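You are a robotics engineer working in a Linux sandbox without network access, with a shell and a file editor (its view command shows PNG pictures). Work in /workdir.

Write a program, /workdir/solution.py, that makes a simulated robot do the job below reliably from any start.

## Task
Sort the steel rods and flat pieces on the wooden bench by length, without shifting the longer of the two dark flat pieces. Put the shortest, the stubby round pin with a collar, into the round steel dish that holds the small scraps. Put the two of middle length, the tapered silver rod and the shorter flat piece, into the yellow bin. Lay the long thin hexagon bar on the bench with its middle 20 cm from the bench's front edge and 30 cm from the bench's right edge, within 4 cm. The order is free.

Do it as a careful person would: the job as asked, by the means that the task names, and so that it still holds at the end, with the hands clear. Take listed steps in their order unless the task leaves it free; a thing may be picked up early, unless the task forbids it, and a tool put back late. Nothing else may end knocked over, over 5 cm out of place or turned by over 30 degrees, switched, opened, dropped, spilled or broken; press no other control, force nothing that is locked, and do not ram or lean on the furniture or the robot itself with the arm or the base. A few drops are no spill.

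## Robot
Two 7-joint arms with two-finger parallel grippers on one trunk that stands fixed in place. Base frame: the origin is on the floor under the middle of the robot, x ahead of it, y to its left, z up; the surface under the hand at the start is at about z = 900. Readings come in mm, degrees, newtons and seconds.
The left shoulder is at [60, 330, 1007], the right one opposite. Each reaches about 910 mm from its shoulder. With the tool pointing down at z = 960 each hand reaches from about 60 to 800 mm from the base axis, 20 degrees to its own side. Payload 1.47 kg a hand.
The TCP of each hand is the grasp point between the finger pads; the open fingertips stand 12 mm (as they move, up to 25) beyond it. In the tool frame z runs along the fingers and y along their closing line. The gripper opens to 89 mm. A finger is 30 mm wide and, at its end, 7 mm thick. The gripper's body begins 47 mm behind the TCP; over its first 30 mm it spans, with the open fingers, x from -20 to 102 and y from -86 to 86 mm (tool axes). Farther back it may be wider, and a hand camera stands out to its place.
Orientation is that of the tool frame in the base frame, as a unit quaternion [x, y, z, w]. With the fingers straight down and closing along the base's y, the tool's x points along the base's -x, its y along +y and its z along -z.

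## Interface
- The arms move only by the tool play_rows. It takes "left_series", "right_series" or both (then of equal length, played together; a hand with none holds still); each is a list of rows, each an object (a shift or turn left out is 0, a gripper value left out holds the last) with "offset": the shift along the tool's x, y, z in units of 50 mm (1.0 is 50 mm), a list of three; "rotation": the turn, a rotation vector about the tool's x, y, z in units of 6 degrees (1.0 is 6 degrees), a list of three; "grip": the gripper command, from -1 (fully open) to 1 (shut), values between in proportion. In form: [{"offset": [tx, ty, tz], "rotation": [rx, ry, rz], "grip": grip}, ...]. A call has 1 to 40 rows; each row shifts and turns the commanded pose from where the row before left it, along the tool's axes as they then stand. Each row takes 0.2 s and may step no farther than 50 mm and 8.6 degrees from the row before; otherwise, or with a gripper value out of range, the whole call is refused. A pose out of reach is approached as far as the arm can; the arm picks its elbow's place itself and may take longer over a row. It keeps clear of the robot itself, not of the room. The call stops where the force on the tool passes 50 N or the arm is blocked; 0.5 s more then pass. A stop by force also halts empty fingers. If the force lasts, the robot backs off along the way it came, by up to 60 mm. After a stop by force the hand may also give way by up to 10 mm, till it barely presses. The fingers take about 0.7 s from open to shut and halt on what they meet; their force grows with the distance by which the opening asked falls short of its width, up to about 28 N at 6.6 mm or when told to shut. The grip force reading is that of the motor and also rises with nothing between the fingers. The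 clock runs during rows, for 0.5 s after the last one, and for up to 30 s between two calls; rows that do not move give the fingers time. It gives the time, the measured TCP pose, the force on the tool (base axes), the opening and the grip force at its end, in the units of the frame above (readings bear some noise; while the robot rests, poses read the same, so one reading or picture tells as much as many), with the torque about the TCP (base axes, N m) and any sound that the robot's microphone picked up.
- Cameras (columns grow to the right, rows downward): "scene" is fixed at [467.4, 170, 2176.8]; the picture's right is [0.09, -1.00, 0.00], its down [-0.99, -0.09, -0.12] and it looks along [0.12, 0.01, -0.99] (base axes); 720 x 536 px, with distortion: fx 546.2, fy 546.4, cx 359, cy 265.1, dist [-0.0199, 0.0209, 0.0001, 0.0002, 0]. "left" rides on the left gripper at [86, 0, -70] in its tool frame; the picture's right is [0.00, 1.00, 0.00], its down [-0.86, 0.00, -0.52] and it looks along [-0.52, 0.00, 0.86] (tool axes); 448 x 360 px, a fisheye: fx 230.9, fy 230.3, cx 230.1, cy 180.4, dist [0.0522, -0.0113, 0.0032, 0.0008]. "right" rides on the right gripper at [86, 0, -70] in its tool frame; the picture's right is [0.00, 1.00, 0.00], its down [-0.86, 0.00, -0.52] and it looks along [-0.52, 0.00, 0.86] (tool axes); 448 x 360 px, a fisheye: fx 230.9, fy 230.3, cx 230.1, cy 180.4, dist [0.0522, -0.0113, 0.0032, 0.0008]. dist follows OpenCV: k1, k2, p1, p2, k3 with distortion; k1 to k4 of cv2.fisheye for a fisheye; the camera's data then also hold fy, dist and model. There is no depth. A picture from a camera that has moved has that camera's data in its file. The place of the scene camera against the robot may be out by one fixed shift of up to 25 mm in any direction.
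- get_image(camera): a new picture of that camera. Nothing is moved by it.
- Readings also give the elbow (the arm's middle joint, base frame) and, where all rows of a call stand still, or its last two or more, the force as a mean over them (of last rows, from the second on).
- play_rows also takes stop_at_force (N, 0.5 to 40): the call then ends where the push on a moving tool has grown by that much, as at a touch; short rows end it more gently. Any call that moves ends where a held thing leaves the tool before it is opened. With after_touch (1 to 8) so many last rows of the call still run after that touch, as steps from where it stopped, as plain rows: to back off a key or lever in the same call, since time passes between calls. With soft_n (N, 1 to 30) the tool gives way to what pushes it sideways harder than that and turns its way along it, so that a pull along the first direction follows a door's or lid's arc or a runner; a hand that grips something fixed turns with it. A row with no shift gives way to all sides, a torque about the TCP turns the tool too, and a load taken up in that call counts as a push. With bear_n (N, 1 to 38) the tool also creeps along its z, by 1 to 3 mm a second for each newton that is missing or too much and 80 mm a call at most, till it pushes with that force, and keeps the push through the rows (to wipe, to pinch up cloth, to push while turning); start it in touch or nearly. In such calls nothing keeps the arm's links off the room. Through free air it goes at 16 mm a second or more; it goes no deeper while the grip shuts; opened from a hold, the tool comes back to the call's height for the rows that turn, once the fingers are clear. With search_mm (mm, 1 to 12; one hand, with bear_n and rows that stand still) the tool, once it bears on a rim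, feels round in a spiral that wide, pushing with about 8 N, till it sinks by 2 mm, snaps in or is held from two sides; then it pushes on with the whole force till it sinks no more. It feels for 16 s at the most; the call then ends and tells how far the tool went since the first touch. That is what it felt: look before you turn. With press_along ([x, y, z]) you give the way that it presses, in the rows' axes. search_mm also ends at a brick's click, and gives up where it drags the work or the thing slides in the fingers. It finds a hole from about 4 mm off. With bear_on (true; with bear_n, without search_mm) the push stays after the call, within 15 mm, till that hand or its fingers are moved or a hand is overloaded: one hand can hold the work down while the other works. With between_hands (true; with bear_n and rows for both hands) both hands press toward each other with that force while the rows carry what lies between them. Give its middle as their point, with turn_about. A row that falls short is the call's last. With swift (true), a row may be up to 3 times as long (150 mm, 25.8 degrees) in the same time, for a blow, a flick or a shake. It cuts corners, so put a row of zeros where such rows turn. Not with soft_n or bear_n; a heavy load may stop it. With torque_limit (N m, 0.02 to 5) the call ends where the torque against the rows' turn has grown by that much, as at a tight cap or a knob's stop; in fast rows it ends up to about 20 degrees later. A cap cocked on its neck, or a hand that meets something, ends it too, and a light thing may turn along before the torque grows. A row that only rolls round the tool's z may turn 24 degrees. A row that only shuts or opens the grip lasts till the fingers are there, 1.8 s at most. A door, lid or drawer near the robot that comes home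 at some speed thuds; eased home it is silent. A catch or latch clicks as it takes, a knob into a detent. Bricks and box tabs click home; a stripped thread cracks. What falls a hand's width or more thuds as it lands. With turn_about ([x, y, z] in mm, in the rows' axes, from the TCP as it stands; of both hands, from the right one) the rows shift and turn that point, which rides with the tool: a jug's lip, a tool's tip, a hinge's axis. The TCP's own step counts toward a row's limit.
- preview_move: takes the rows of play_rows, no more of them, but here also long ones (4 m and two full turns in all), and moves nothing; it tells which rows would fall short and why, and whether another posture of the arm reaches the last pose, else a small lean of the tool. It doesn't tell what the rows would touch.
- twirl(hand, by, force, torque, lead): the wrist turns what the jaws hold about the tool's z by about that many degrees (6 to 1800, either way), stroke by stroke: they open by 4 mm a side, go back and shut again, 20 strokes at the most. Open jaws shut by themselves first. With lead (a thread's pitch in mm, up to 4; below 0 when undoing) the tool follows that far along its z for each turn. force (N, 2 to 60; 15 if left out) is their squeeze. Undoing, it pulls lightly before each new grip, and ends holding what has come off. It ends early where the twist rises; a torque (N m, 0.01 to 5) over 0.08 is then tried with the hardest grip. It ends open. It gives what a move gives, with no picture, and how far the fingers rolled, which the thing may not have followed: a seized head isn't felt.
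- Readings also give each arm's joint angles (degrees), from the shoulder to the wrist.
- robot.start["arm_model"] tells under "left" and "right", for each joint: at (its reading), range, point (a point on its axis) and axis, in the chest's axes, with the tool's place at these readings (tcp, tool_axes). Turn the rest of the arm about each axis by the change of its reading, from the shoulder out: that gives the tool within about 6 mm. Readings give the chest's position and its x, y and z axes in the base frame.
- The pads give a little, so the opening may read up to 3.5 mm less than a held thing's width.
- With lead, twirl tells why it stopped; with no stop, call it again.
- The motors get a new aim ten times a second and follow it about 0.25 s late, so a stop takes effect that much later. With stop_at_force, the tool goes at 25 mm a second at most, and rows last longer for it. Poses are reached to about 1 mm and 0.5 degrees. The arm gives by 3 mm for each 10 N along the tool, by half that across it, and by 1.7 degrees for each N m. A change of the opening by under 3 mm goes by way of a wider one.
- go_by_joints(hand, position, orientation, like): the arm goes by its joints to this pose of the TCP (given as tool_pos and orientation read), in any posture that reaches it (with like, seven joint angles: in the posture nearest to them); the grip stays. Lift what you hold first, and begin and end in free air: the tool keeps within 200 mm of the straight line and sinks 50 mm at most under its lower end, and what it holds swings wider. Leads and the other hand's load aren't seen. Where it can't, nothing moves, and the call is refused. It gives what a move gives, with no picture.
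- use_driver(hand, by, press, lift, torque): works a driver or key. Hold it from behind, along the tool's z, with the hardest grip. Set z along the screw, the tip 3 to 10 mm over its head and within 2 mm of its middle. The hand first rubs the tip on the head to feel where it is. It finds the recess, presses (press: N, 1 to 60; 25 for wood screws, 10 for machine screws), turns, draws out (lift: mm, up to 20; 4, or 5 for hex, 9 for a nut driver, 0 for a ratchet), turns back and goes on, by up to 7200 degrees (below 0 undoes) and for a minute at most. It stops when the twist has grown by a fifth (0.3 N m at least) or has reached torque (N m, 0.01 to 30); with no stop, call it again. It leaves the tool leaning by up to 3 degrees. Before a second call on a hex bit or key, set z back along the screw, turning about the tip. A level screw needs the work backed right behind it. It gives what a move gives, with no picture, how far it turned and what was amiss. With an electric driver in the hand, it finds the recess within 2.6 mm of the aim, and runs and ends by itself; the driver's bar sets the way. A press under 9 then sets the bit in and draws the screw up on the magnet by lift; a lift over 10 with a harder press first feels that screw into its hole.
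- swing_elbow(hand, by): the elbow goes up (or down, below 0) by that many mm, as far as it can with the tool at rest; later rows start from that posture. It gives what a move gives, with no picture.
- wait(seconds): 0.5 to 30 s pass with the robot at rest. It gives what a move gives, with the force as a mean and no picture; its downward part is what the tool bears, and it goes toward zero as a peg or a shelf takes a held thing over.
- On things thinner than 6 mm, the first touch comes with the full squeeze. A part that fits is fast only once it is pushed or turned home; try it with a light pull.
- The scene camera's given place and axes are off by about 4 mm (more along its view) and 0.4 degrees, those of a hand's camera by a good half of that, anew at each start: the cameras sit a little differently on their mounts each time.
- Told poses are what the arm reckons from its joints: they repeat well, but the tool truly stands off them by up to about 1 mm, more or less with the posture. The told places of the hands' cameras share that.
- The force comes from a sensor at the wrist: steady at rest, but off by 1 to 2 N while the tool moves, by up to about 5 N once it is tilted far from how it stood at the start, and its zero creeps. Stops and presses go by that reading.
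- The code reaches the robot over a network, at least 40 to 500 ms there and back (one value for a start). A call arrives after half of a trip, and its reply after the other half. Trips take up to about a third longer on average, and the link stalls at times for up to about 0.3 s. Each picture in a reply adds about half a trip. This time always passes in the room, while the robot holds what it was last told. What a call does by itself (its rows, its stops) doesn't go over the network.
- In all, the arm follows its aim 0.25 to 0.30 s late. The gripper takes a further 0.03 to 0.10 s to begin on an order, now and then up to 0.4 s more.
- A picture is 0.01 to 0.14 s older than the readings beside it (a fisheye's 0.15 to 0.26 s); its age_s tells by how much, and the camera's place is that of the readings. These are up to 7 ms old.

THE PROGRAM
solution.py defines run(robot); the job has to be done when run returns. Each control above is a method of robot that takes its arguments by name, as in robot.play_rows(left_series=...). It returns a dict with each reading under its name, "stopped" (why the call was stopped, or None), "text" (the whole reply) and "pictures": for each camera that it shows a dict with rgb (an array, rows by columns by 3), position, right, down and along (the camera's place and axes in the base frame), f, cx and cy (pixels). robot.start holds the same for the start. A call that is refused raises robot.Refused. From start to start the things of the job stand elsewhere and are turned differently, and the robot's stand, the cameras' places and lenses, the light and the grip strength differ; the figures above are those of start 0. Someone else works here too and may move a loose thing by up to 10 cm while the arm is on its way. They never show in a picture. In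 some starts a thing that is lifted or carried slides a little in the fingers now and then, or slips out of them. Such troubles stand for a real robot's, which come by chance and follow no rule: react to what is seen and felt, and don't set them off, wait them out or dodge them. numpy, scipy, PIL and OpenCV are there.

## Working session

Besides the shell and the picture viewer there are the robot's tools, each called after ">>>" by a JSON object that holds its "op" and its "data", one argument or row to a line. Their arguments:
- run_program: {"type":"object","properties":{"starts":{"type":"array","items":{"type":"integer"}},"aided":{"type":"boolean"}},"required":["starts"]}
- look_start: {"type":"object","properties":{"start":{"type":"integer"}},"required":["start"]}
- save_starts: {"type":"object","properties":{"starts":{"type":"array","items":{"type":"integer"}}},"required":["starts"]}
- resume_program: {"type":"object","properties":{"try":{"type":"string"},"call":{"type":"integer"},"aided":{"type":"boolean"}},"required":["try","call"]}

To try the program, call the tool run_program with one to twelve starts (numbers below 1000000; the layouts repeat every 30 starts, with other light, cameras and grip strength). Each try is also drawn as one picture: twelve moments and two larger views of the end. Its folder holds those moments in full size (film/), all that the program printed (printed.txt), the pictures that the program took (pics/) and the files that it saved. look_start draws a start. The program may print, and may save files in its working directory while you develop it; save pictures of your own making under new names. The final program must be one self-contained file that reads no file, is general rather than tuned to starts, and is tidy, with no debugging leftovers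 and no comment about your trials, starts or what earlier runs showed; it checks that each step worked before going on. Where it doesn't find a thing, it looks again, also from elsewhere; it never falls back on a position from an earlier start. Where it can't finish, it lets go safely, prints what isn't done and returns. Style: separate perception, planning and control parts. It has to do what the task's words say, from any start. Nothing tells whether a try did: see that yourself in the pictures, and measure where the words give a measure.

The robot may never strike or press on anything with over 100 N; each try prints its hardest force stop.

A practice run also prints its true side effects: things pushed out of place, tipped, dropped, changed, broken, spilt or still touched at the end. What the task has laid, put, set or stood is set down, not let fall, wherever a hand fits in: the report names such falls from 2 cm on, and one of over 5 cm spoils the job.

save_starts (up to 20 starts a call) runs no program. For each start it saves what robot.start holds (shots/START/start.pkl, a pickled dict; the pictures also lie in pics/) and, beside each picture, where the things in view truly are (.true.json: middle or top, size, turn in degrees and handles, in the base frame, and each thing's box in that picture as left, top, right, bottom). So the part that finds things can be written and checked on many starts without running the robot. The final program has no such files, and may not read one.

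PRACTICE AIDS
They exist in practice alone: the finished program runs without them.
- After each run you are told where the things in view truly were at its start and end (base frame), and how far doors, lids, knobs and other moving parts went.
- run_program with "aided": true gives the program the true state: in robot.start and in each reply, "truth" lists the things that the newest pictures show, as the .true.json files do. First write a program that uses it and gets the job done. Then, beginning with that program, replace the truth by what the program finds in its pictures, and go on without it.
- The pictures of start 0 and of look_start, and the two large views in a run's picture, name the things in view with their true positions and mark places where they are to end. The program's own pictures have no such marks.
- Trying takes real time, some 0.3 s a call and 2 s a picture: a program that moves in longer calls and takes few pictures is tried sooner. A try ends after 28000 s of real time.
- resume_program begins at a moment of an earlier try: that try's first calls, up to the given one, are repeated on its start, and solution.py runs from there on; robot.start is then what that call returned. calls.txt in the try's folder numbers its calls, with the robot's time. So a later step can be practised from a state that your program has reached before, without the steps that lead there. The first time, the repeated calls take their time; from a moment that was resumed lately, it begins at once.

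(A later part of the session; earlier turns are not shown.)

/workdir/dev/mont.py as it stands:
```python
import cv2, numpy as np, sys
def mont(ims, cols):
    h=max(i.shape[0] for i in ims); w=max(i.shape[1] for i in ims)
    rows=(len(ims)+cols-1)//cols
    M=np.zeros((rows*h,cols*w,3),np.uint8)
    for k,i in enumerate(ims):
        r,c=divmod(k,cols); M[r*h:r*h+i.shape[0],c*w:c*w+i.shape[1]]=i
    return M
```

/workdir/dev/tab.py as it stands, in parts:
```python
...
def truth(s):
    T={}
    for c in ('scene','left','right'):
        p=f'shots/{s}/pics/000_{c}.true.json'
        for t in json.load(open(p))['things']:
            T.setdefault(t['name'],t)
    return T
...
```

View /workdir/v/a.png

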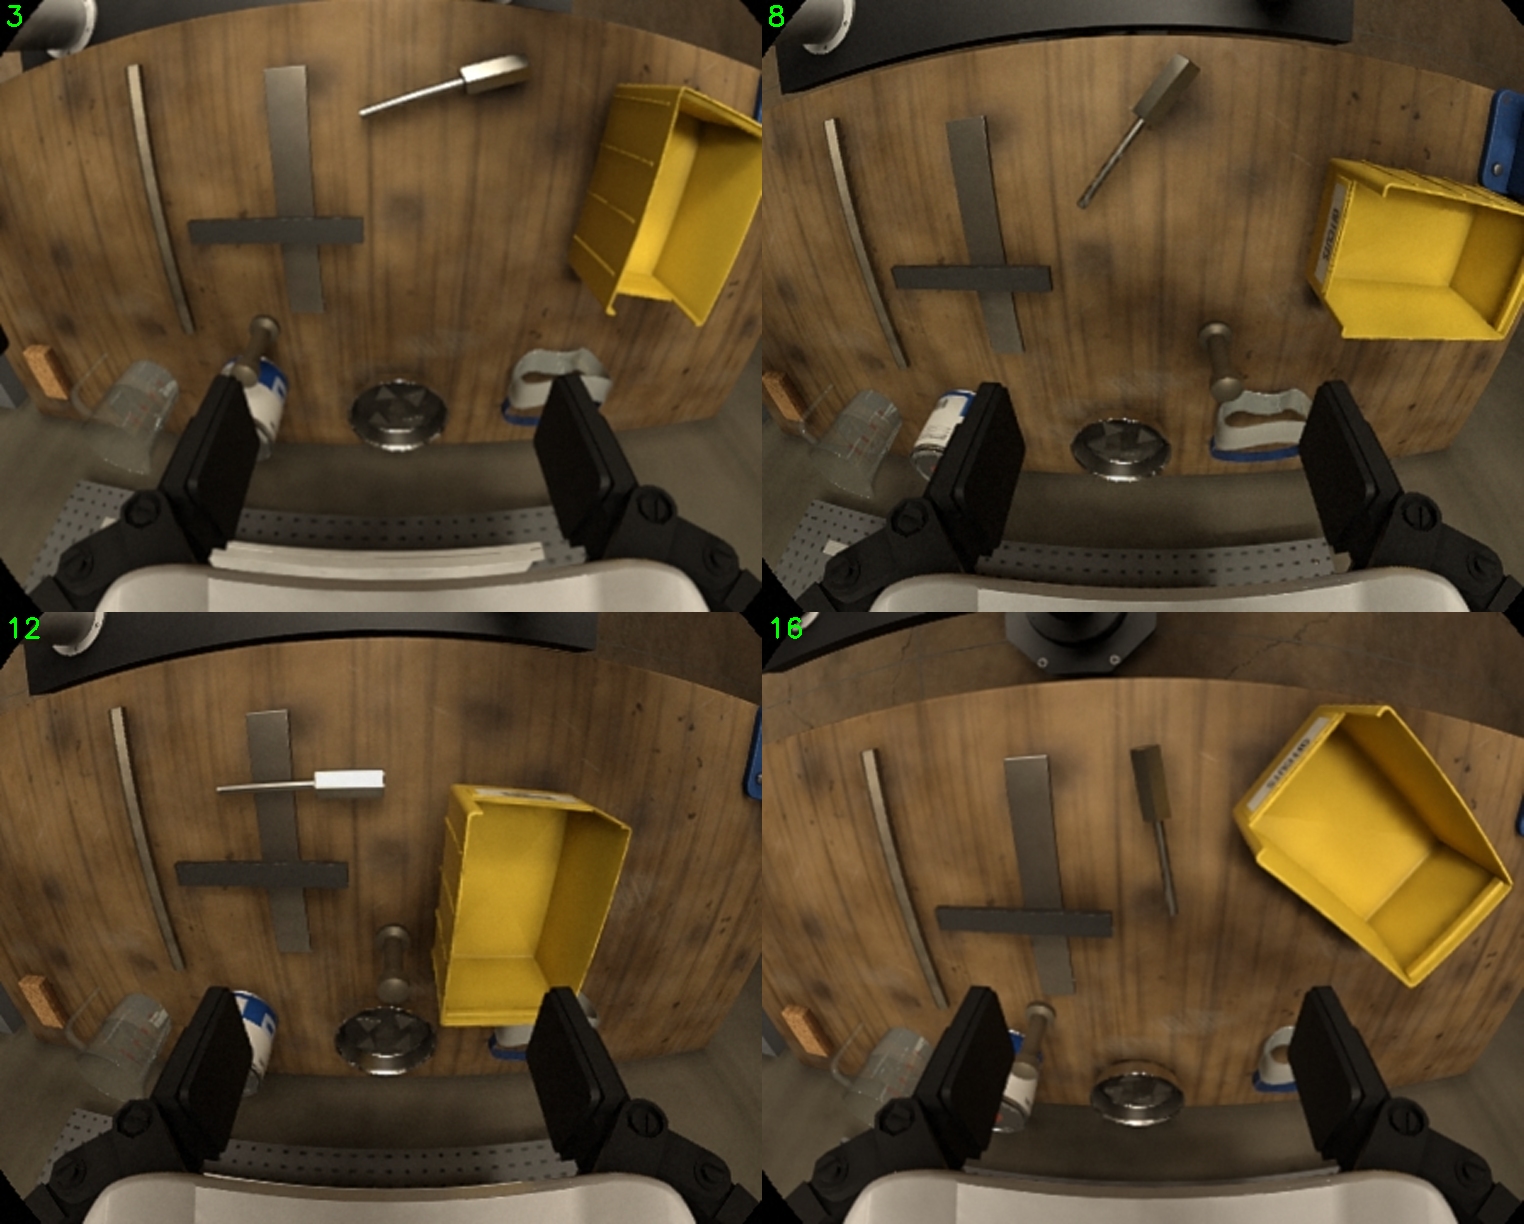

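```bash
cd /workdir; cat > dev/geo.py <<'E'
import numpy as np, cv2, pickle, json
def proj(p, X):
    X=np.asarray(X,float); R=np.array([p['right'],p['down'],p['along']],float)
    c=(X-np.asarray(p['position']))@R.T
    k=p['dist']
    if p['model']=='fisheye':
        r=np.hypot(c[...,0],c[...,1])+1e-9; th=np.arctan2(r,c[...,2]); t2=th*th
        d=th*(1+t2*(k[0]+t2*(k[1]+t2*(k[2]+t2*k[3]))))
        x=c[...,0]/r*d; y=c[...,1]/r*d
    else:
        a=c[...,0]/c[...,2]; b=c[...,1]/c[...,2]; r2=a*a+b*b
        g=1+r2*(k[0]+r2*(k[1]+r2*k[4]))
        x=a*g+2*k[2]*a*b+k[3]*(r2+2*a*a); y=b*g+k[2]*(r2+2*b*b)+2*k[3]*a*b
    return np.stack([p['cx']+p['f']*x,p['cy']+p['fy']*y],-1)
def ray(p,uv):
    uv=np.asarray(uv,float).reshape(-1,2)
    K=np.array([[p['f'],0,p['cx']],[0,p['fy'],p['cy']],[0,0,1]]); k=np.array(p['dist'],float)
    if p['model']=='fisheye':
        x=(uv[:,0]-p['cx'])/p['f']; y=(uv[:,1]-p['cy'])/p['fy']; d=np.hypot(x,y)+1e-9; th=d.copy()
        for _ in range(10):
            t2=th*th; th=d/(1+t2*(k[0]+t2*(k[1]+t2*(k[2]+t2*k[3]))))
        c=np.stack([x/d*np.sin(th),y/d*np.sin(th),np.cos(th)],1)
    else:
        n=cv2.undistortPoints(uv.reshape(-1,1,2),K,k).reshape(-1,2); c=np.c_[n,np.ones(len(n))]; c/=np.linalg.norm(c,axis=1)[:,None]
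    return c@np.array([p['right'],p['down'],p['along']],float)
def hit(p,uv,z):
    d=ray(p,uv); o=np.asarray(p['position'],float); return o+d*((z-o[2])/d[:,2])[:,None]
def tri(obs):
    A=np.zeros((3,3)); b=np.zeros(3); L=[]
    for p,uv,off in obs:
        d=ray(p,uv)[0]; o=np.asarray(p['position'])-np.asarray(off); M=np.eye(3)-np.outer(d,d); A+=M; b+=M@o; L.append((M,o))
    X=np.linalg.solve(A,b); return X,[round(float(np.linalg.norm(M@(X-o))),1) for M,o in L]
def start(s): return pickle.load(open(f'/workdir/shots/{s}/start.pkl','rb'))
E
cat > /tmp/a.py <<'E'
import sys; sys.path.insert(0,'dev')
from geo import *; from tab import truth
def off(s):
    t=truth(s)['fitting bench top']['top']; return [t[0]-325,t[1]-630,0]
P=lambda s:start(s)['pictures']['scene']
# shelf front corners
print(tri([(P(s),uv,off(s)) for s,uv in [(0,(250,133)),(2,(166,97)),(5,(497,191)),(9,(439,59)),(10,(536,444)),(16,(519,151)),(17,(91,267)),(18,(613,454)),(12,(510,122))]]))
print(tri([(P(s),uv,off(s)) for s,uv in [(0,(530,158)),(2,(477,78)),(5,(471,422)),(9,(605,225)),(10,(171,436)),(16,(526,412)),(17,(264,29)),(12,(507,418))]]))
print(tri([(P(s),uv,off(s)) for s,uv in [(0,(256,86)),(2,(168,47)),(5,(539,196)),(9,(470,38)),(10,(535,513)),(16,(565,155)),(17,(46,242)),(12,(562,125))]]))
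E
python3 /tmp/a.py
```

```text
(array([ 517.95108226,  958.86972221, 1188.07289468]), [2.4, 22.0, 14.7, 9.5, 10.8, 10.6, 11.3, 8.7, 26.7])
(array([ 519.97135405,  428.30844818, 1189.21010401]), [4.9, 27.0, 14.0, 21.2, 10.8, 14.4, 4.8, 26.7])
(array([ 618.50010003,  961.38914803, 1176.62363434]), [4.2, 19.9, 13.4, 11.6, 11.3, 11.2, 8.1, 26.2])
```

>>> {"op": "save_starts", "data": {
  "starts": [20,21,22,23,24,25,26,27,28,29]
}}

```text
shots/20: start.pkl, pics/000_scene.true.json, pics/000_right.true.json, pics/000_left.true.json
shots/21: start.pkl, pics/000_scene.true.json, pics/000_right.true.json, pics/000_left.true.json
shots/22: start.pkl, pics/000_scene.true.json, pics/000_right.true.json, pics/000_left.true.json
shots/23: start.pkl, pics/000_scene.true.json, pics/000_right.true.json, pics/000_left.true.json
shots/24: start.pkl, pics/000_scene.true.json, pics/000_right.true.json, pics/000_left.true.json
shots/25: start.pkl, pics/000_scene.true.json, pics/000_right.true.json, pics/000_left.true.json
shots/26: start.pkl, pics/000_scene.true.json, pics/000_right.true.json, pics/000_left.true.json
shots/27: start.pkl, pics/000_scene.true.json, pics/000_right.true.json, pics/000_left.true.json
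shots/28: start.pkl, pics/000_scene.true.json, pics/000_right.true.json, pics/000_left.true.json
shots/29: start.pkl, pics/000_scene.true.json, pics/000_right.true.json, pics/000_left.true.json
```

```bash
cd /workdir; cat > /tmp/a.py <<'E'
import sys; sys.path.insert(0,'dev')
from geo import *; from tab import truth
for s in range(30):
    T=truth(s); t=T['fitting bench top']['top']
    f=lambda n:(T[n]['centre'][:2]+[T[n]['yaw']]) if n in T else None
    d=T['scrap dish']['centre']
    print(s,'front',t[0]-325,'right',t[1]-630,*[f'{n[:4]} {[int(v) for v in f(n)]}' for n in ('locating pin','scrap dish','drift pin','offcut bin','sawn flat bar','hexagon bar')],'dishreach',int(np.hypot(d[0]-60,d[1]-330)),'dishrel',d[0]-t[0]+325)
E
python3 /tmp/a.py; python3 -c "
import sys; sys.path.insert(0,'dev')
from mont import *
ims=[]
for s in range(20,30):
    i=cv2.imread(f'shots/{s}/pics/000_scene.png'); i=cv2.resize(i,None,fx=.6,fy=.6,interpolation=cv2.INTER_AREA);cv2.putText(i,str(s),(5,25),0,0.9,(0,255,0),2); ims.append(i)
cv2.imwrite(f'v/a.png',mont(ims,4))
"
```

```text
0 front 300.0 right -550.0 loca [565, 280, 102] scra [866, 313, -173] drif [320, 375, 87] offc [561, 608, 148] sawn [553, 109, -90] hexa [501, -133, -158] dishreach 806 dishrel 566.0
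1 front 250.0 right -550.0 loca [384, 316, -65] scra [731, 265, -93] drif [599, 321, 100] offc [402, 509, -123] sawn [503, 109, -90] hexa [470, -40, 180] dishreach 674 dishrel 481.0
2 front 400.0 right -650.0 loca [727, 138, 7] scra [910, 146, 163] drif [550, 70, -90] offc [569, 362, 2] sawn [653, 9, -90] hexa [620, -140, 180] dishreach 869 dishrel 510.0
3 front 150.0 right -600.0 loca [549, 25, -20] scra [684, 210, 81] drif [246, 254, -71] offc [343, 510, 83] sawn [403, 59, -90] hexa [370, -90, 180] dishreach 635 dishrel 534.0
4 front 350.0 right -650.0 loca [565, 284, 94] scra [830, 121, 87] drif [419, 183, -115] offc [561, 430, 73] sawn [603, 9, -90] hexa [570, -140, -180] dishreach 797 dishrel 480.0
5 front 250.0 right -600.0 loca [574, 293, 157] scra [784, 180, -112] drif [298, 237, -58] offc [448, 494, -77] sawn [503, 59, -90] hexa [470, -90, -180] dishreach 739 dishrel 534.0
6 front 200.0 right -550.0 loca [451, 334, 24] scra [773, 232, -122] drif [351, 296, -84] offc [408, 541, 98] sawn [453, 109, -90] hexa [420, -40, 180] dishreach 719 dishrel 573.0
7 front 300.0 right -600.0 loca [686, 397, -174] scra [845, 222, 85] drif [346, 310, 114] offc [552, 433, 173] sawn [553, 59, -90] hexa [520, -90, 180] dishreach 792 dishrel 545.0
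8 front 200.0 right -700.0 loca [542, 262, -180] scra [729, 136, 155] drif [299, 163, -37] offc [392, 482, -3] sawn [453, -41, -90] hexa [420, -190, -180] dishreach 696 dishrel 529.0
9 front 350.0 right -600.0 loca [760, 270, 67] scra [909, 163, 153] drif [430, -21, -176] offc [525, 480, 151] sawn [603, 59, -90] hexa [595, -206, -48] dishreach 865 dishrel 559.0
10 front 300.0 right -750.0 loca [696, 79, -128] scra [836, 103, 83] drif [327, 221, 101] offc [532, 271, 154] sawn [552, -91, -90] hexa [520, -240, 180] dishreach 808 dishrel 536.0
11 front 350.0 right -600.0 loca [711, 348, -38] scra [899, 243, -83] drif [367, 291, 93] offc [595, 581, -169] sawn [603, 59, -90] hexa [570, -90, 180] dishreach 843 dishrel 549.0
12 front 200.0 right -650.0 loca [550, 170, 180] scra [710, 160, 180] drif [350, 70, -90] offc [469, 299, -92] sawn [453, 9, -90] hexa [420, -140, 180] dishreach 671 dishrel 510.0
13 front 200.0 right -550.0 loca [645, 134, 71] scra [771, 278, 13] drif [335, 228, -5] offc [381, 552, 175] sawn [453, 109, -90] hexa [420, -40, 180] dishreach 712 dishrel 571.0
14 front 200.0 right -600.0 loca [518, 181, 78] scra [755, 184, 44] drif [219, 188, 93] offc [465, 437, 33] sawn [453, 59, -90] hexa [420, -90, -180] dishreach 710 dishrel 555.0
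15 front 200.0 right -700.0 loca [590, 139, -77] scra [742, 66, -134] drif [376, 125, -167] offc [386, 465, 35] sawn [452, -41, -90] hexa [420, -190, 180] dishreach 731 dishrel 542.0
16 front 300.0 right -600.0 loca [710, 57, -84] scra [865, 189, -32] drif [453, 221, 10] offc [438, 426, -35] sawn [553, 59, -90] hexa [520, -90, -180] dishreach 817 dishrel 565.0
17 front 250.0 right -600.0 loca [607, 248, -86] scra [750, 230, -132] drif [400, 120, -90] offc [457, 405, 22] sawn [503, 59, -90] hexa [470, -90, -180] dishreach 697 dishrel 500.0
18 front 350.0 right -600.0 loca [779, 98, 81] scra [789, 246, -119] drif [471, 166, -7] offc [464, 448, 160] sawn [603, 59, -90] hexa [570, -90, -180] dishreach 733 dishrel 439.0
19 front 250.0 right -700.0 loca [504, 203, -83] scra [789, 118, 154] drif [330, 108, 1] offc [488, 378, 53] sawn [503, -41, -90] hexa [470, -190, -180] dishreach 759 dishrel 539.0
20 front 200.0 right -600.0 loca [563, 244, 101] scra [735, 140, -174] drif [410, 299, 149] offc [381, 515, 38] sawn [453, 59, -90] hexa [420, -90, -180] dishreach 701 dishrel 535.0
21 front 250.0 right -650.0 loca [658, 170, -68] scra [797, 130, -163] drif [430, 173, 0] offc [485, 364, 49] sawn [503, 9, -90] hexa [470, -140, 180] dishreach 763 dishrel 547.0
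22 front 300.0 right -600.0 loca [527, 323, 11] scra [853, 174, -133] drif [345, 241, 88] offc [555, 518, 11] sawn [553, 59, -90] hexa [520, -90, 180] dishreach 808 dishrel 553.0
23 front 400.0 right -650.0 loca [769, 152, 86] scra [933, 196, 179] drif [504, -89, 179] offc [581, 432, -37] sawn [653, 9, -90] hexa [620, -140, 180] dishreach 883 dishrel 533.0
24 front 200.0 right -600.0 loca [589, 273, 177] scra [756, 153, -108] drif [474, 379, 46] offc [432, 596, -92] sawn [453, 59, -90] hexa [420, -90, 180] dishreach 718 dishrel 556.0
25 front 300.0 right -600.0 loca [696, 18, -98] scra [848, 188, -40] drif [599, 269, 8] offc [555, 474, -148] sawn [553, 59, -90] hexa [511, -187, 91] dishreach 800 dishrel 548.0
26 front 300.0 right -600.0 loca [809, 326, 4] scra [775, 146, 178] drif [628, 271, 91] offc [385, 493, 174] sawn [553, 59, -90] hexa [520, -90, 180] dishreach 738 dishrel 475.0
27 front 350.0 right -750.0 loca [647, 102, 73] scra [901, 57, 109] drif [431, -194, -177] offc [613, 289, 25] sawn [602, -91, -90] hexa [570, -240, 180] dishreach 884 dishrel 551.0
28 front 250.0 right -650.0 loca [490, 220, 101] scra [802, 192, -98] drif [400, 70, -90] offc [554, 393, 177] sawn [503, 9, -90] hexa [467, -233, -153] dishreach 754 dishrel 552.0
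29 front 250.0 right -550.0 loca [664, 325, -94] scra [790, 224, 88] drif [371, 275, -61] offc [507, 518, -124] sawn [503, 109, -90] hexa [470, -40, 180] dishreach 737 dishrel 540.0
```

View /workdir/v/a.png

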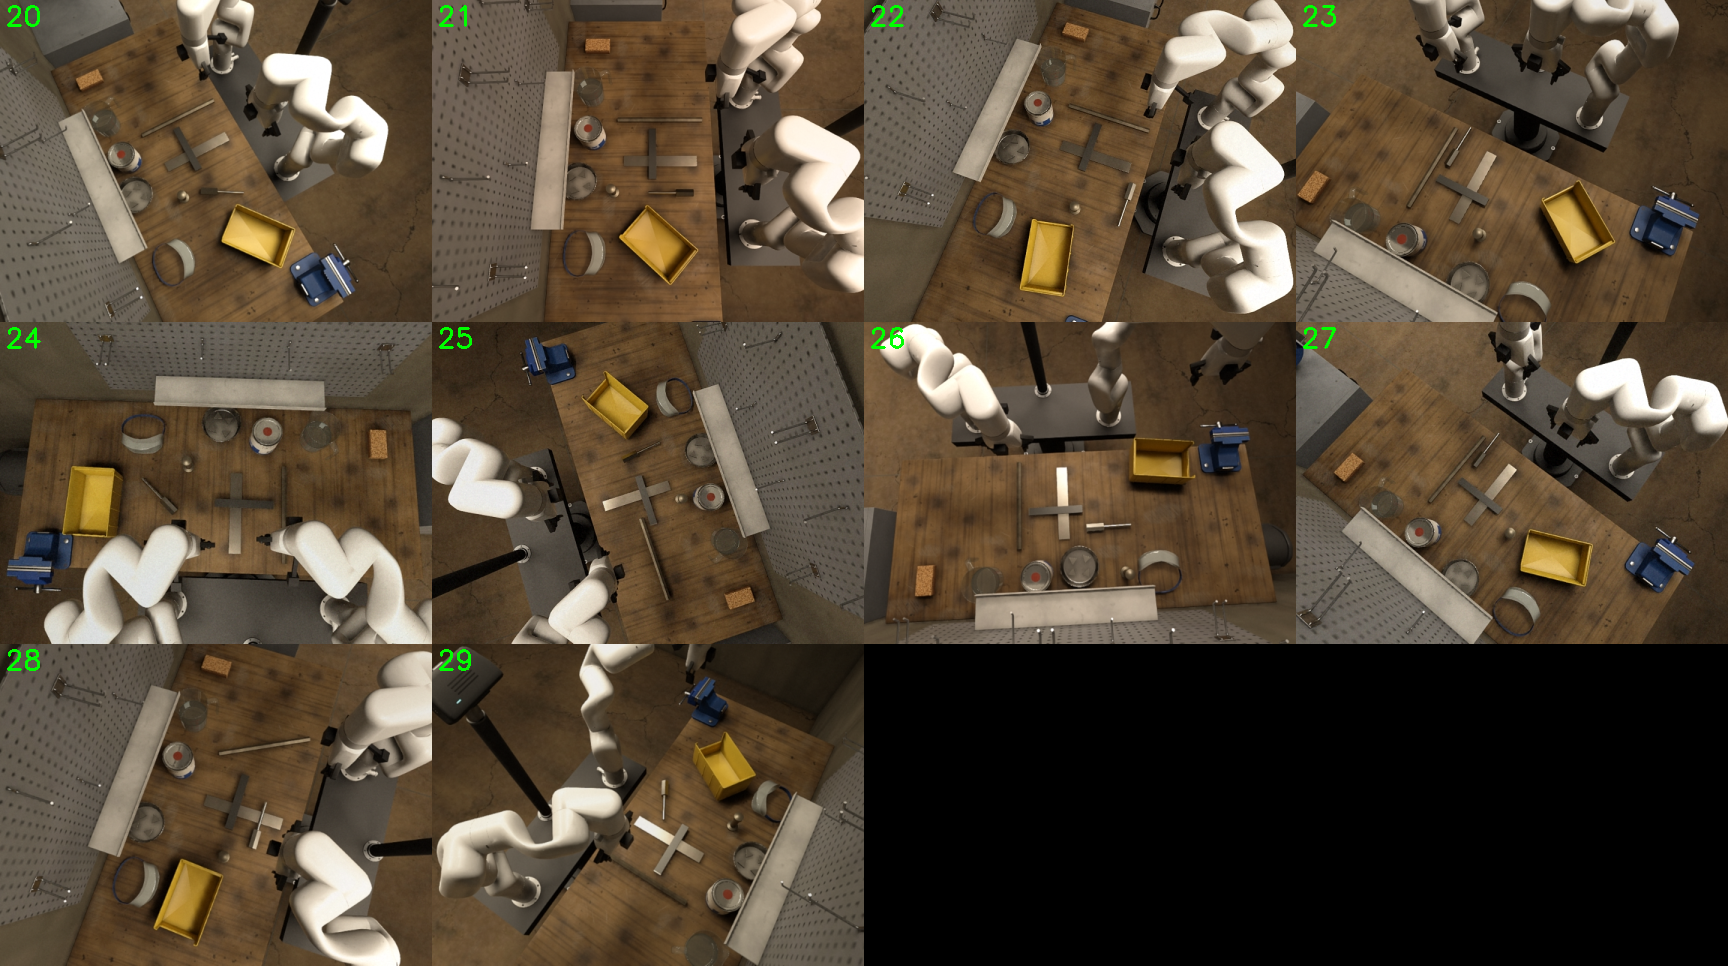

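```bash
cd /workdir; cat > dev/base.py <<'E'
import numpy as np, cv2, pickle, time, os
from scipy.spatial.transform import Rotation as Rot

def tool_frame(yaw, tilt=0.0, heading=0.0):
    """tool down, tool x along base yaw; then leaned so that the fingers point toward heading"""
    c,s=np.cos(np.radians(yaw)),np.sin(np.radians(yaw))
    R=np.array([[c,s,0],[s,-c,0],[0,0,-1.]])
    h=np.radians(heading)
    return Rot.from_rotvec(np.radians(tilt)*np.array([np.sin(h),-np.cos(h),0])).as_matrix()@R

class Dev:
    def __init__(s,robot):
        s.r=robot; s.last=robot.start; s.n=0; s.log=[]
    def pose(s,h):
        return np.array(s.last[h+'_tool_pos'],float), Rot.from_quat(s.last[h+'_orientation']).as_matrix()
    def rows(s,h,p1,R1,step=45,turn=8,grip=None):
        p0,R0=s.pose(h)
        rv=Rot.from_matrix(R0.T@R1).as_rotvec()
        n=int(max(1,np.ceil(np.linalg.norm(p1-p0)/step),np.ceil(np.degrees(np.linalg.norm(rv))/turn)))
        out=[]
        for i in range(n):
            Ri=R0@Rot.from_rotvec(rv*i/n).as_matrix()
            row={'offset':(Ri.T@(p1-p0)/n/50).tolist(),'rotation':(np.degrees(rv)/n/6).tolist()}
            if grip is not None: row['grip']=grip
            out.append(row)
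        return out
    def play(s,h,rows,**k):
        s.last=s.r.play_rows(**{h+'_series':rows},**k); return s.last
    def move(s,h,p,R=None,step=45,turn=8,grip=None,**k):
        p=np.array(p,float)
        if R is None: R=s.pose(h)[1]
        s.play(h,s.rows(h,p,R,step,turn,grip),**k)
        q,Q=s.pose(h)
        print('move',h,p.round(0),'err',(q-p).round(1),round(float(np.degrees(Rot.from_matrix(Q.T@R).magnitude())),1),'t',s.last['t'],'stop',s.last['stopped'],'F',s.last[h+'_ft_force'],'w',s.last[h+'_width'],'q',s.last[h+'_joint angles'],list(s.last.get('pictures',{})))
    def goj(s,h,p,R,like=None):
        k={} if like is None else {'like':[float(v) for v in like]}
        try: s.last=s.r.go_by_joints(hand=h,position=[float(v) for v in p],orientation=Rot.from_matrix(R).as_quat().tolist(),**k)
        except s.r.Refused as e: print('refused',e); return False
        print('goj',h,np.round(p),s.last[h+'_tool_pos'],'t',s.last['t'],s.last['stopped'],s.last[h+'_joint angles']); return True
    def grip(s,h,g):
        s.play(h,[{'grip':g}]); print('grip',g,s.last[h+'_width'],s.last[h+'_grip_force'],s.last['t'])
    def snap(s,cam,name):
        r=s.r.get_image(camera=cam); p=r['pictures'][cam]
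        d={k:v for k,v in r.items() if k!='pictures'}; d['pic']=p; d['state']={k:v for k,v in s.last.items() if k!='pictures'}
        pickle.dump(d,open(f'{name}.pkl','wb')); return r
E
cat > dev/ex1.py <<'E'
def run(robot):
    d=Dev(robot); print(os.getcwd(), os.listdir('.'), os.path.exists('/workdir/dev'))
    print(robot.start.keys())
    T={t['name']:t for t in robot.start['truth']}
    print(T.keys())
    b=np.array([469,299,0.]); 
    d.move('left',[420,300,1200],tool_frame(180)); print(d.last['text']); r=d.snap('left','bin0'); print(r['text'], r.keys())
    d.move('left',[520,300,1120],tool_frame(180)); d.snap('left','bin1')
    d.move('left',[330,300,1100],tool_frame(180)); d.snap('left','bin2')
    d.move('left',[420,300,1150],tool_frame(180));
    d.move('left',[420,300,1150],tool_frame(100)); d.snap('left','bin3')
    d.move('left',[470,430,1150],tool_frame(90)); d.snap('left','bin4')
    d.move('left',[470,200,1150],tool_frame(90)); d.snap('left','bin5')
    d.move('left',[620,160,1100],tool_frame(180)); d.snap('left','dish0')
    d.move('left',[690,160,1050],tool_frame(180,15)); d.snap('left','dish1')
    d.move('left',[620,160,1100],tool_frame(180));
    d.move('left',[470,150,1060],tool_frame(180)); d.snap('left','pin0')
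    d.move('left',[400,100,1000],tool_frame(180)); d.snap('left','drift0')
    d.move('left',[400,100,1200],tool_frame(180));
    # gripper seen by the other hand
    d.move('left',[400,60,1150],tool_frame(180))
    d.move('right',[400,-200,1200],tool_frame(180))
    d.move('right',[400,-200,1200],tool_frame(270))
    d.move('right',[400,-130,1150],tool_frame(270,60,90)); d.snap('right','g_side')
    d.move('left',[400,100,1150],tool_frame(90)); 
    for g in (-1,-0.5,0,0.3,0.6,1):
        d.grip('left',g); d.snap('right',f'g_{g}'); d.snap('left',f'own_{g}')
    d.snap('scene','scene')
E
cat dev/base.py dev/ex1.py > solution.py
```

```text
(no output)
```

>>> {"op": "run_program", "data": {
  "starts": [12],
  "aided": true
}}

```text
start 12: the program ran to its end; ended at 46 s after 48 calls; force stops 0; side effects: offcut bin was pushed out of place; offcut bin is still touched; picture: runs/003_start12/film.png
truly, at the start (base frame, mm): locating pin middle [550.0, 170.0, 955.0], turned 180.0 degrees; scrap dish middle [710.0, 160.0, 921.0], turned 180.0 degrees; drift pin middle [350.0, 70.0, 914.0], turned -90.0 degrees; offcut bin middle [469.0, 299.0, 962.0], turned -92.0 degrees; sawn flat bar middle [453.0, 9.0, 912.0], turned -90.0 degrees; hexagon bar middle [420.0, -140.0, 910.0], turned 180.0 degrees; fitting bench top top [525.0, -20.0, 900.0], turned -90.0 degrees; flat bar middle [420.0, 40.0, 904.0], turned -180.0 degrees
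truly, at the end (base frame, mm): locating pin middle [558.0, 160.0, 955.0], turned 173.0 degrees; scrap dish middle [710.0, 160.0, 921.0], turned 180.0 degrees; drift pin middle [350.0, 70.0, 914.0], turned -90.0 degrees; offcut bin middle [489.0, 226.0, 962.0], turned -55.0 degrees; sawn flat bar middle [455.0, 0.0, 912.0], turned -96.0 degrees; hexagon bar middle [420.0, -140.0, 910.0], turned 180.0 degrees; fitting bench top top [525.0, -20.0, 900.0], turned -90.0 degrees; flat bar middle [420.0, 40.0, 904.0], turned -180.0 degrees; lid middle [700.0, -60.0, 1019.0], turned 180.0 degrees; steel offcut middle [685.0, 137.0, 918.0], turned 30.0 degrees; steel offcut middle [687.0, 183.0, 918.0], turned -110.0 degrees; water jug middle [700.0, -260.0, 972.0], turned -150.0 degrees; tin of primer middle [700.0, -60.0, 958.0], turned 180.0 degrees; steel offcut middle [737.0, 136.0, 918.0], turned -40.0 degrees; steel offcut middle [734.0, 183.0, 918.0], turned 180.0 degrees
.1 -0.3 -0.1] 5.3 t 10.9 stop None F [0.0, 0.0, 0.0] w 88.8 q [147.2, -86.9, -21.9, 95.7, -68.3, 156.3, -175.3] []
move left [ 470.  430. 1150.] err [ -50.3 -129.4    0.8] 15.4 t 12.1 stop None F [-0.1, 0.2, 0.1] w 88.8 q [147.1, -86.7, -21.9, 95.6, -68.3, 156.3, -175.4] []
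move left [ 470.  200. 1150.] err [-50.   99.6   0.6] 15.4 t 13.1 stop None F [-0.1, 0.1, 0.2] w 88.8 q [147.2, -86.7, -22.0, 95.6, -68.3, 156.3, -175.3] []
move left [ 620.  160. 1100.] err [ 0.  -0.6  1.5] 0.1 t 16.0 stop None F [0.0, 0.1, 0.3] w 88.8 q [167.8, -73.7, -48.5, 56.2, -99.6, 133.1, -133.6] []
move left [ 690.  160. 1050.] err [-40.2  -0.3  40.7] 7.6 t 17.4 stop stopped in row 2 (left hand): the arm was blocked (forearm on something outside); the commanded pose is now the measured one F [-0.1, 0.3, -0.1] w 88.8 q [164.7, -77.4, -48.8, 63.3, -104.2, 127.0, -134.5] []
move left [ 620.  160. 1100.] err [ 1.   1.2 -1.6] 0.1 t 19.2 stop None F [0.0, 0.0, -0.1] w 88.8 q [167.3, -74.1, -48.6, 56.7, -99.4, 133.0, -133.6] []
move left [ 470.  150. 1060.] err [-0.4 -1.3  1.4] 0.2 t 21.5 stop None F [0.1, 0.3, -0.2] w 88.8 q [155.1, -90.9, -40.7, 100.2, -79.8, 138.4, -100.6] []
move left [ 400.  100. 1000.] err [-0.7  0.5 -0.5] 0.6 t 23.0 stop None F [0.1, 0.0, -0.2] w 88.8 q [151.1, -93.6, -49.9, 116.8, -73.3, 127.5, -87.7] []
move left [ 400.  100. 1200.] err [ 1.7  1.  -0.1] 0.5 t 25.0 stop None F [0.1, 0.1, -0.5] w 88.8 q [160.4, -63.0, -43.4, 78.9, -61.7, 136.2, -96.3] []
move left [ 400.   60. 1150.] err [ 0.2 -0.2  0.1] 0.2 t 26.3 stop None F [0.0, 0.0, -0.1] w 88.8 q [159.9, -65.7, -49.7, 87.2, -61.0, 127.5, -93.6] []
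move right [ 400. -200. 1200.] err [-0.4  0.1 -0.3] 0.2 t 28.0 stop None F [-0.1, 0.3, 0.2] w 88.8 q [72.9, -22.4, -36.9, 94.4, -13.6, 103.6, -145.1] []
move right [ 400. -200. 1200.] err [ 0.8  0.3 -0.2] 4.9 t 31.2 stop None F [0.0, 0.1, 0.2] w 88.8 q [162.9, -76.5, -23.1, 84.4, -69.2, 155.8, -175.3] []
move right [ 400. -130. 1150.] err [  0.1 -24.5  19.6] 22.4 t 33.2 stop stopped in row 7 (right hand): the arm was blocked (upper arm on something outside); the commanded pose is now the measured one F [2.9, 0.0, -0.2] w 88.8 q [162.5, -106.2, -10.0, 112.0, -73.8, 131.7, -175.4] []
move left [ 400.  100. 1150.] err [0.6 0.1 0.1] 0.3 t 36.5 stop None F [0.1, -0.1, -0.2] w 88.8 q [172.6, -82.2, -29.9, 89.4, -75.8, 149.1, -175.6] []
grip -1 88.8 0.2 37.4
grip -0.5 66.8 0.1 38.9
grip 0 44.8 0.0 40.6
grip 0.3 30.8 0.1 42.2
grip 0.6 18.0 0.0 43.7
grip 1 0.0 19.1 45.2
```

```bash
cd /workdir; ls runs/*; head -70 runs/003_start12/printed.txt | cut -c1-330; head -20 runs/003_start12/calls.txt | cut -c1-200
```

```text
bin0.pkl
bin1.pkl
bin2.pkl
bin3.pkl
bin4.pkl
bin5.pkl
calls.txt
dish0.pkl
dish1.pkl
drift0.pkl
film
film.png
g_-0.5.pkl
g_-1.pkl
g_0.3.pkl
g_0.6.pkl
g_0.pkl
g_1.pkl
g_side.pkl
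own_-0.5.pkl
own_-1.pkl
own_0.3.pkl
own_0.6.pkl
own_0.pkl
own_1.pkl
pics
pin0.pkl
printed.txt
scene.pkl
solution.py
/workdir/runs/003_start12 ['.link', 'solution.py', 'printed.txt', 'pics'] True
dict_keys(['stopped', 'text', 't', 'left_tool_pos', 'left_orientation', 'left_ft_force', 'left_torque', 'left_width', 'left_grip_force', 'left_joint angles', 'left_elbow', 'right_tool_pos', 'right_orientation', 'right_ft_force', 'right_torque', 'right_width', 'right_grip_force', 'right_joint angles', 'right_elbow', 'chest positi
dict_keys(['locating pin', 'scrap dish', 'drift pin', 'offcut bin', 'sawn flat bar', 'hexagon bar', 'fitting bench top', 'flat bar'])
move left [ 420.  300. 1200.] err [ 0.  -0.2 -0.6] 0.3 t 1.5 stop None F [0.1, 0.1, -0.1] w 88.8 q [52.7, -21.8, -34.2, 94.9, -12.4, 103.3, -162.6] []
t: 1.5
left_tool_pos: [420.0, 299.8, 1199.4]
left_orientation: [0.002, 1.0, 0.001, -0.002]
left_ft_force: [0.1, 0.1, -0.1]
left_torque: [-0.02, 0.01, 0.0]
left_width: 88.8
left_grip_force: 0.1
left_joint angles: [52.7, -21.8, -34.2, 94.9, -12.4, 103.3, -162.6]
left_elbow: [41.9, 402.0, 1295.0]
right_tool_pos: [326.8, -330.1, 1251.7]
right_orientation: [0.0, 1.0, 0.0, 0.0]
right_ft_force: [0.1, 0.1, 0.0]
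right_torque: [-0.02, 0.01, 0.0]
right_width: 88.8
right_grip_force: 0.0
right_joint angles: [67.1, -39.3, -30.3, 92.8, -21.8, 120.5, -148.8]
right_elbow: [26.1, -478.9, 1262.9]
left joints allow a turn about the tool's z of: [70.0, -350.0]
chest position: [-0.0, -0.1, 1006.9]
chest axes: [[1.0, 0.0, 0.0], [0.0, 1.0, 0.0001], [0.0, -0.0001, 1.0]]
taken dict_keys(['stopped', 'text', 'taken', 'truth', 'pictures'])
move left [ 520.  300. 1120.] err [ 0.7 -0.1  0.7] 0.5 t 3.2 stop None F [0.2, -0.1, 0.2] w 88.8 q [51.9, -3.7, -46.2, 94.6, -2.7, 87.7, -173.7] []
move left [ 330.  300. 1100.] err [0.4 0.2 0.7] 0.3 t 5.8 stop None F [0.1, -0.1, 0.1] w 88.8 q [47.0, -45.6, -24.4, 128.1, -17.1, 94.4, -152.1] []
move left [ 420.  300. 1150.] err [-0.5 -0.2 -0.6] 0.4 t 8.1 stop None F [0.2, 0.2, 0.0] w 88.8 q [51.9, -26.0, -33.7, 106.5, -14.3, 95.7, -160.5] []
move left [ 420.  300. 1150.] err [-0.1 -0.3 -0.1] 5.3 t 10.9 stop None F [0.0, 0.0, 0.0] w 88.8 q [147.2, -86.9, -21.9, 95.7, -68.3, 156.3, -175.3] []
move left [ 470.  430. 1150.] err [ -50.3 -129.4    0.8] 15.4 t 12.1 stop None F [-0.1, 0.2, 0.1] w 88.8 q [147.1, -86.7, -21.9, 95.6, -68.3, 156.3, -175.4] []
move left [ 470.  200. 1150.] err [-50.   99.6   0.6] 15.4 t 13.1 stop None F [-0.1, 0.1, 0.2] w 88.8 q [147.2, -86.7, -22.0, 95.6, -68.3, 156.3, -175.3] []
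move left [ 620.  160. 1100.] err [ 0.  -0.6  1.5] 0.1 t 16.0 stop None F [0.0, 0.1, 0.3] w 88.8 q [167.8, -73.7, -48.5, 56.2, -99.6, 133.1, -133.6] []
move left [ 690.  160. 1050.] err [-40.2  -0.3  40.7] 7.6 t 17.4 stop stopped in row 2 (left hand): the arm was blocked (forearm on something outside); the commanded pose is now the measured one F [-0.1, 0.3, -0.1] w 88.8 q [164.7, -77.4, -48.8, 63.3, -104.2, 127.0, -134.5] []
move left [ 620.  160. 1100.] err [ 1.   1.2 -1.6] 0.1 t 19.2 stop None F [0.0, 0.0, -0.1] w 88.8 q [167.3, -74.1, -48.6, 56.7, -99.4, 133.0, -133.6] []
move left [ 470.  150. 1060.] err [-0.4 -1.3  1.4] 0.2 t 21.5 stop None F [0.1, 0.3, -0.2] w 88.8 q [155.1, -90.9, -40.7, 100.2, -79.8, 138.4, -100.6] []
move left [ 400.  100. 1000.] err [-0.7  0.5 -0.5] 0.6 t 23.0 stop None F [0.1, 0.0, -0.2] w 88.8 q [151.1, -93.6, -49.9, 116.8, -73.3, 127.5, -87.7] []
move left [ 400.  100. 1200.] err [ 1.7  1.  -0.1] 0.5 t 25.0 stop None F [0.1, 0.1, -0.5] w 88.8 q [160.4, -63.0, -43.4, 78.9, -61.7, 136.2, -96.3] []
move left [ 400.   60. 1150.] err [ 0.2 -0.2  0.1] 0.2 t 26.3 stop None F [0.0, 0.0, -0.1] w 88.8 q [159.9, -65.7, -49.7, 87.2, -61.0, 127.5, -93.6] []
move right [ 400. -200. 1200.] err [-0.4  0.1 -0.3] 0.2 t 28.0 stop None F [-0.1, 0.3, 0.2] w 88.8 q [72.9, -22.4, -36.9, 94.4, -13.6, 103.6, -145.1] []
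move right [ 400. -200. 1200.] err [ 0.8  0.3 -0.2] 4.9 t 31.2 stop None F [0.0, 0.1, 0.2] w 88.8 q [162.9, -76.5, -23.1, 84.4, -69.2, 155.8, -175.3] []
move right [ 400. -130. 1150.] err [  0.1 -24.5  19.6] 22.4 t 33.2 stop stopped in row 7 (right hand): the arm was blocked (upper arm on something outside); the commanded pose is now the measured one F [2.9, 0.0, -0.2] w 88.8 q [162.5, -106.2, -10.0, 112.0, -73.8, 131.7, -175.4] []
move left [ 400.  100. 1150.] err [0.6 0.1 0.1] 0.3 t 36.5 stop None F [0.1, -0.1, -0.2] w 88.8 q [172.6, -82.2, -29.9, 89.4, -75.8, 149.1, -175.6] []
grip -1 88.8 0.2 37.4
grip -0.5 66.8 0.1 38.9
grip 0 44.8 0.0 40.6
grip 0.3 30.8 0.1 42.2
grip 0.6 18.0 0.0 43.7
grip 1 0.0 19.1 45.2
1 1.5 s play_rows
2 1.6 s get_image
3 3.2 s play_rows
4 3.3 s get_image
5 5.8 s play_rows
6 6.0 s get_image
7 8.1 s play_rows
8 10.9 s play_rows
9 11.1 s get_image
10 12.1 s play_rows
11 12.2 s get_image
12 13.1 s play_rows
13 13.3 s get_image
14 16.0 s play_rows
15 16.2 s get_image
16 17.4 s play_rows
17 17.5 s get_image
18 19.2 s play_rows
19 21.5 s play_rows
20 21.7 s get_image
```

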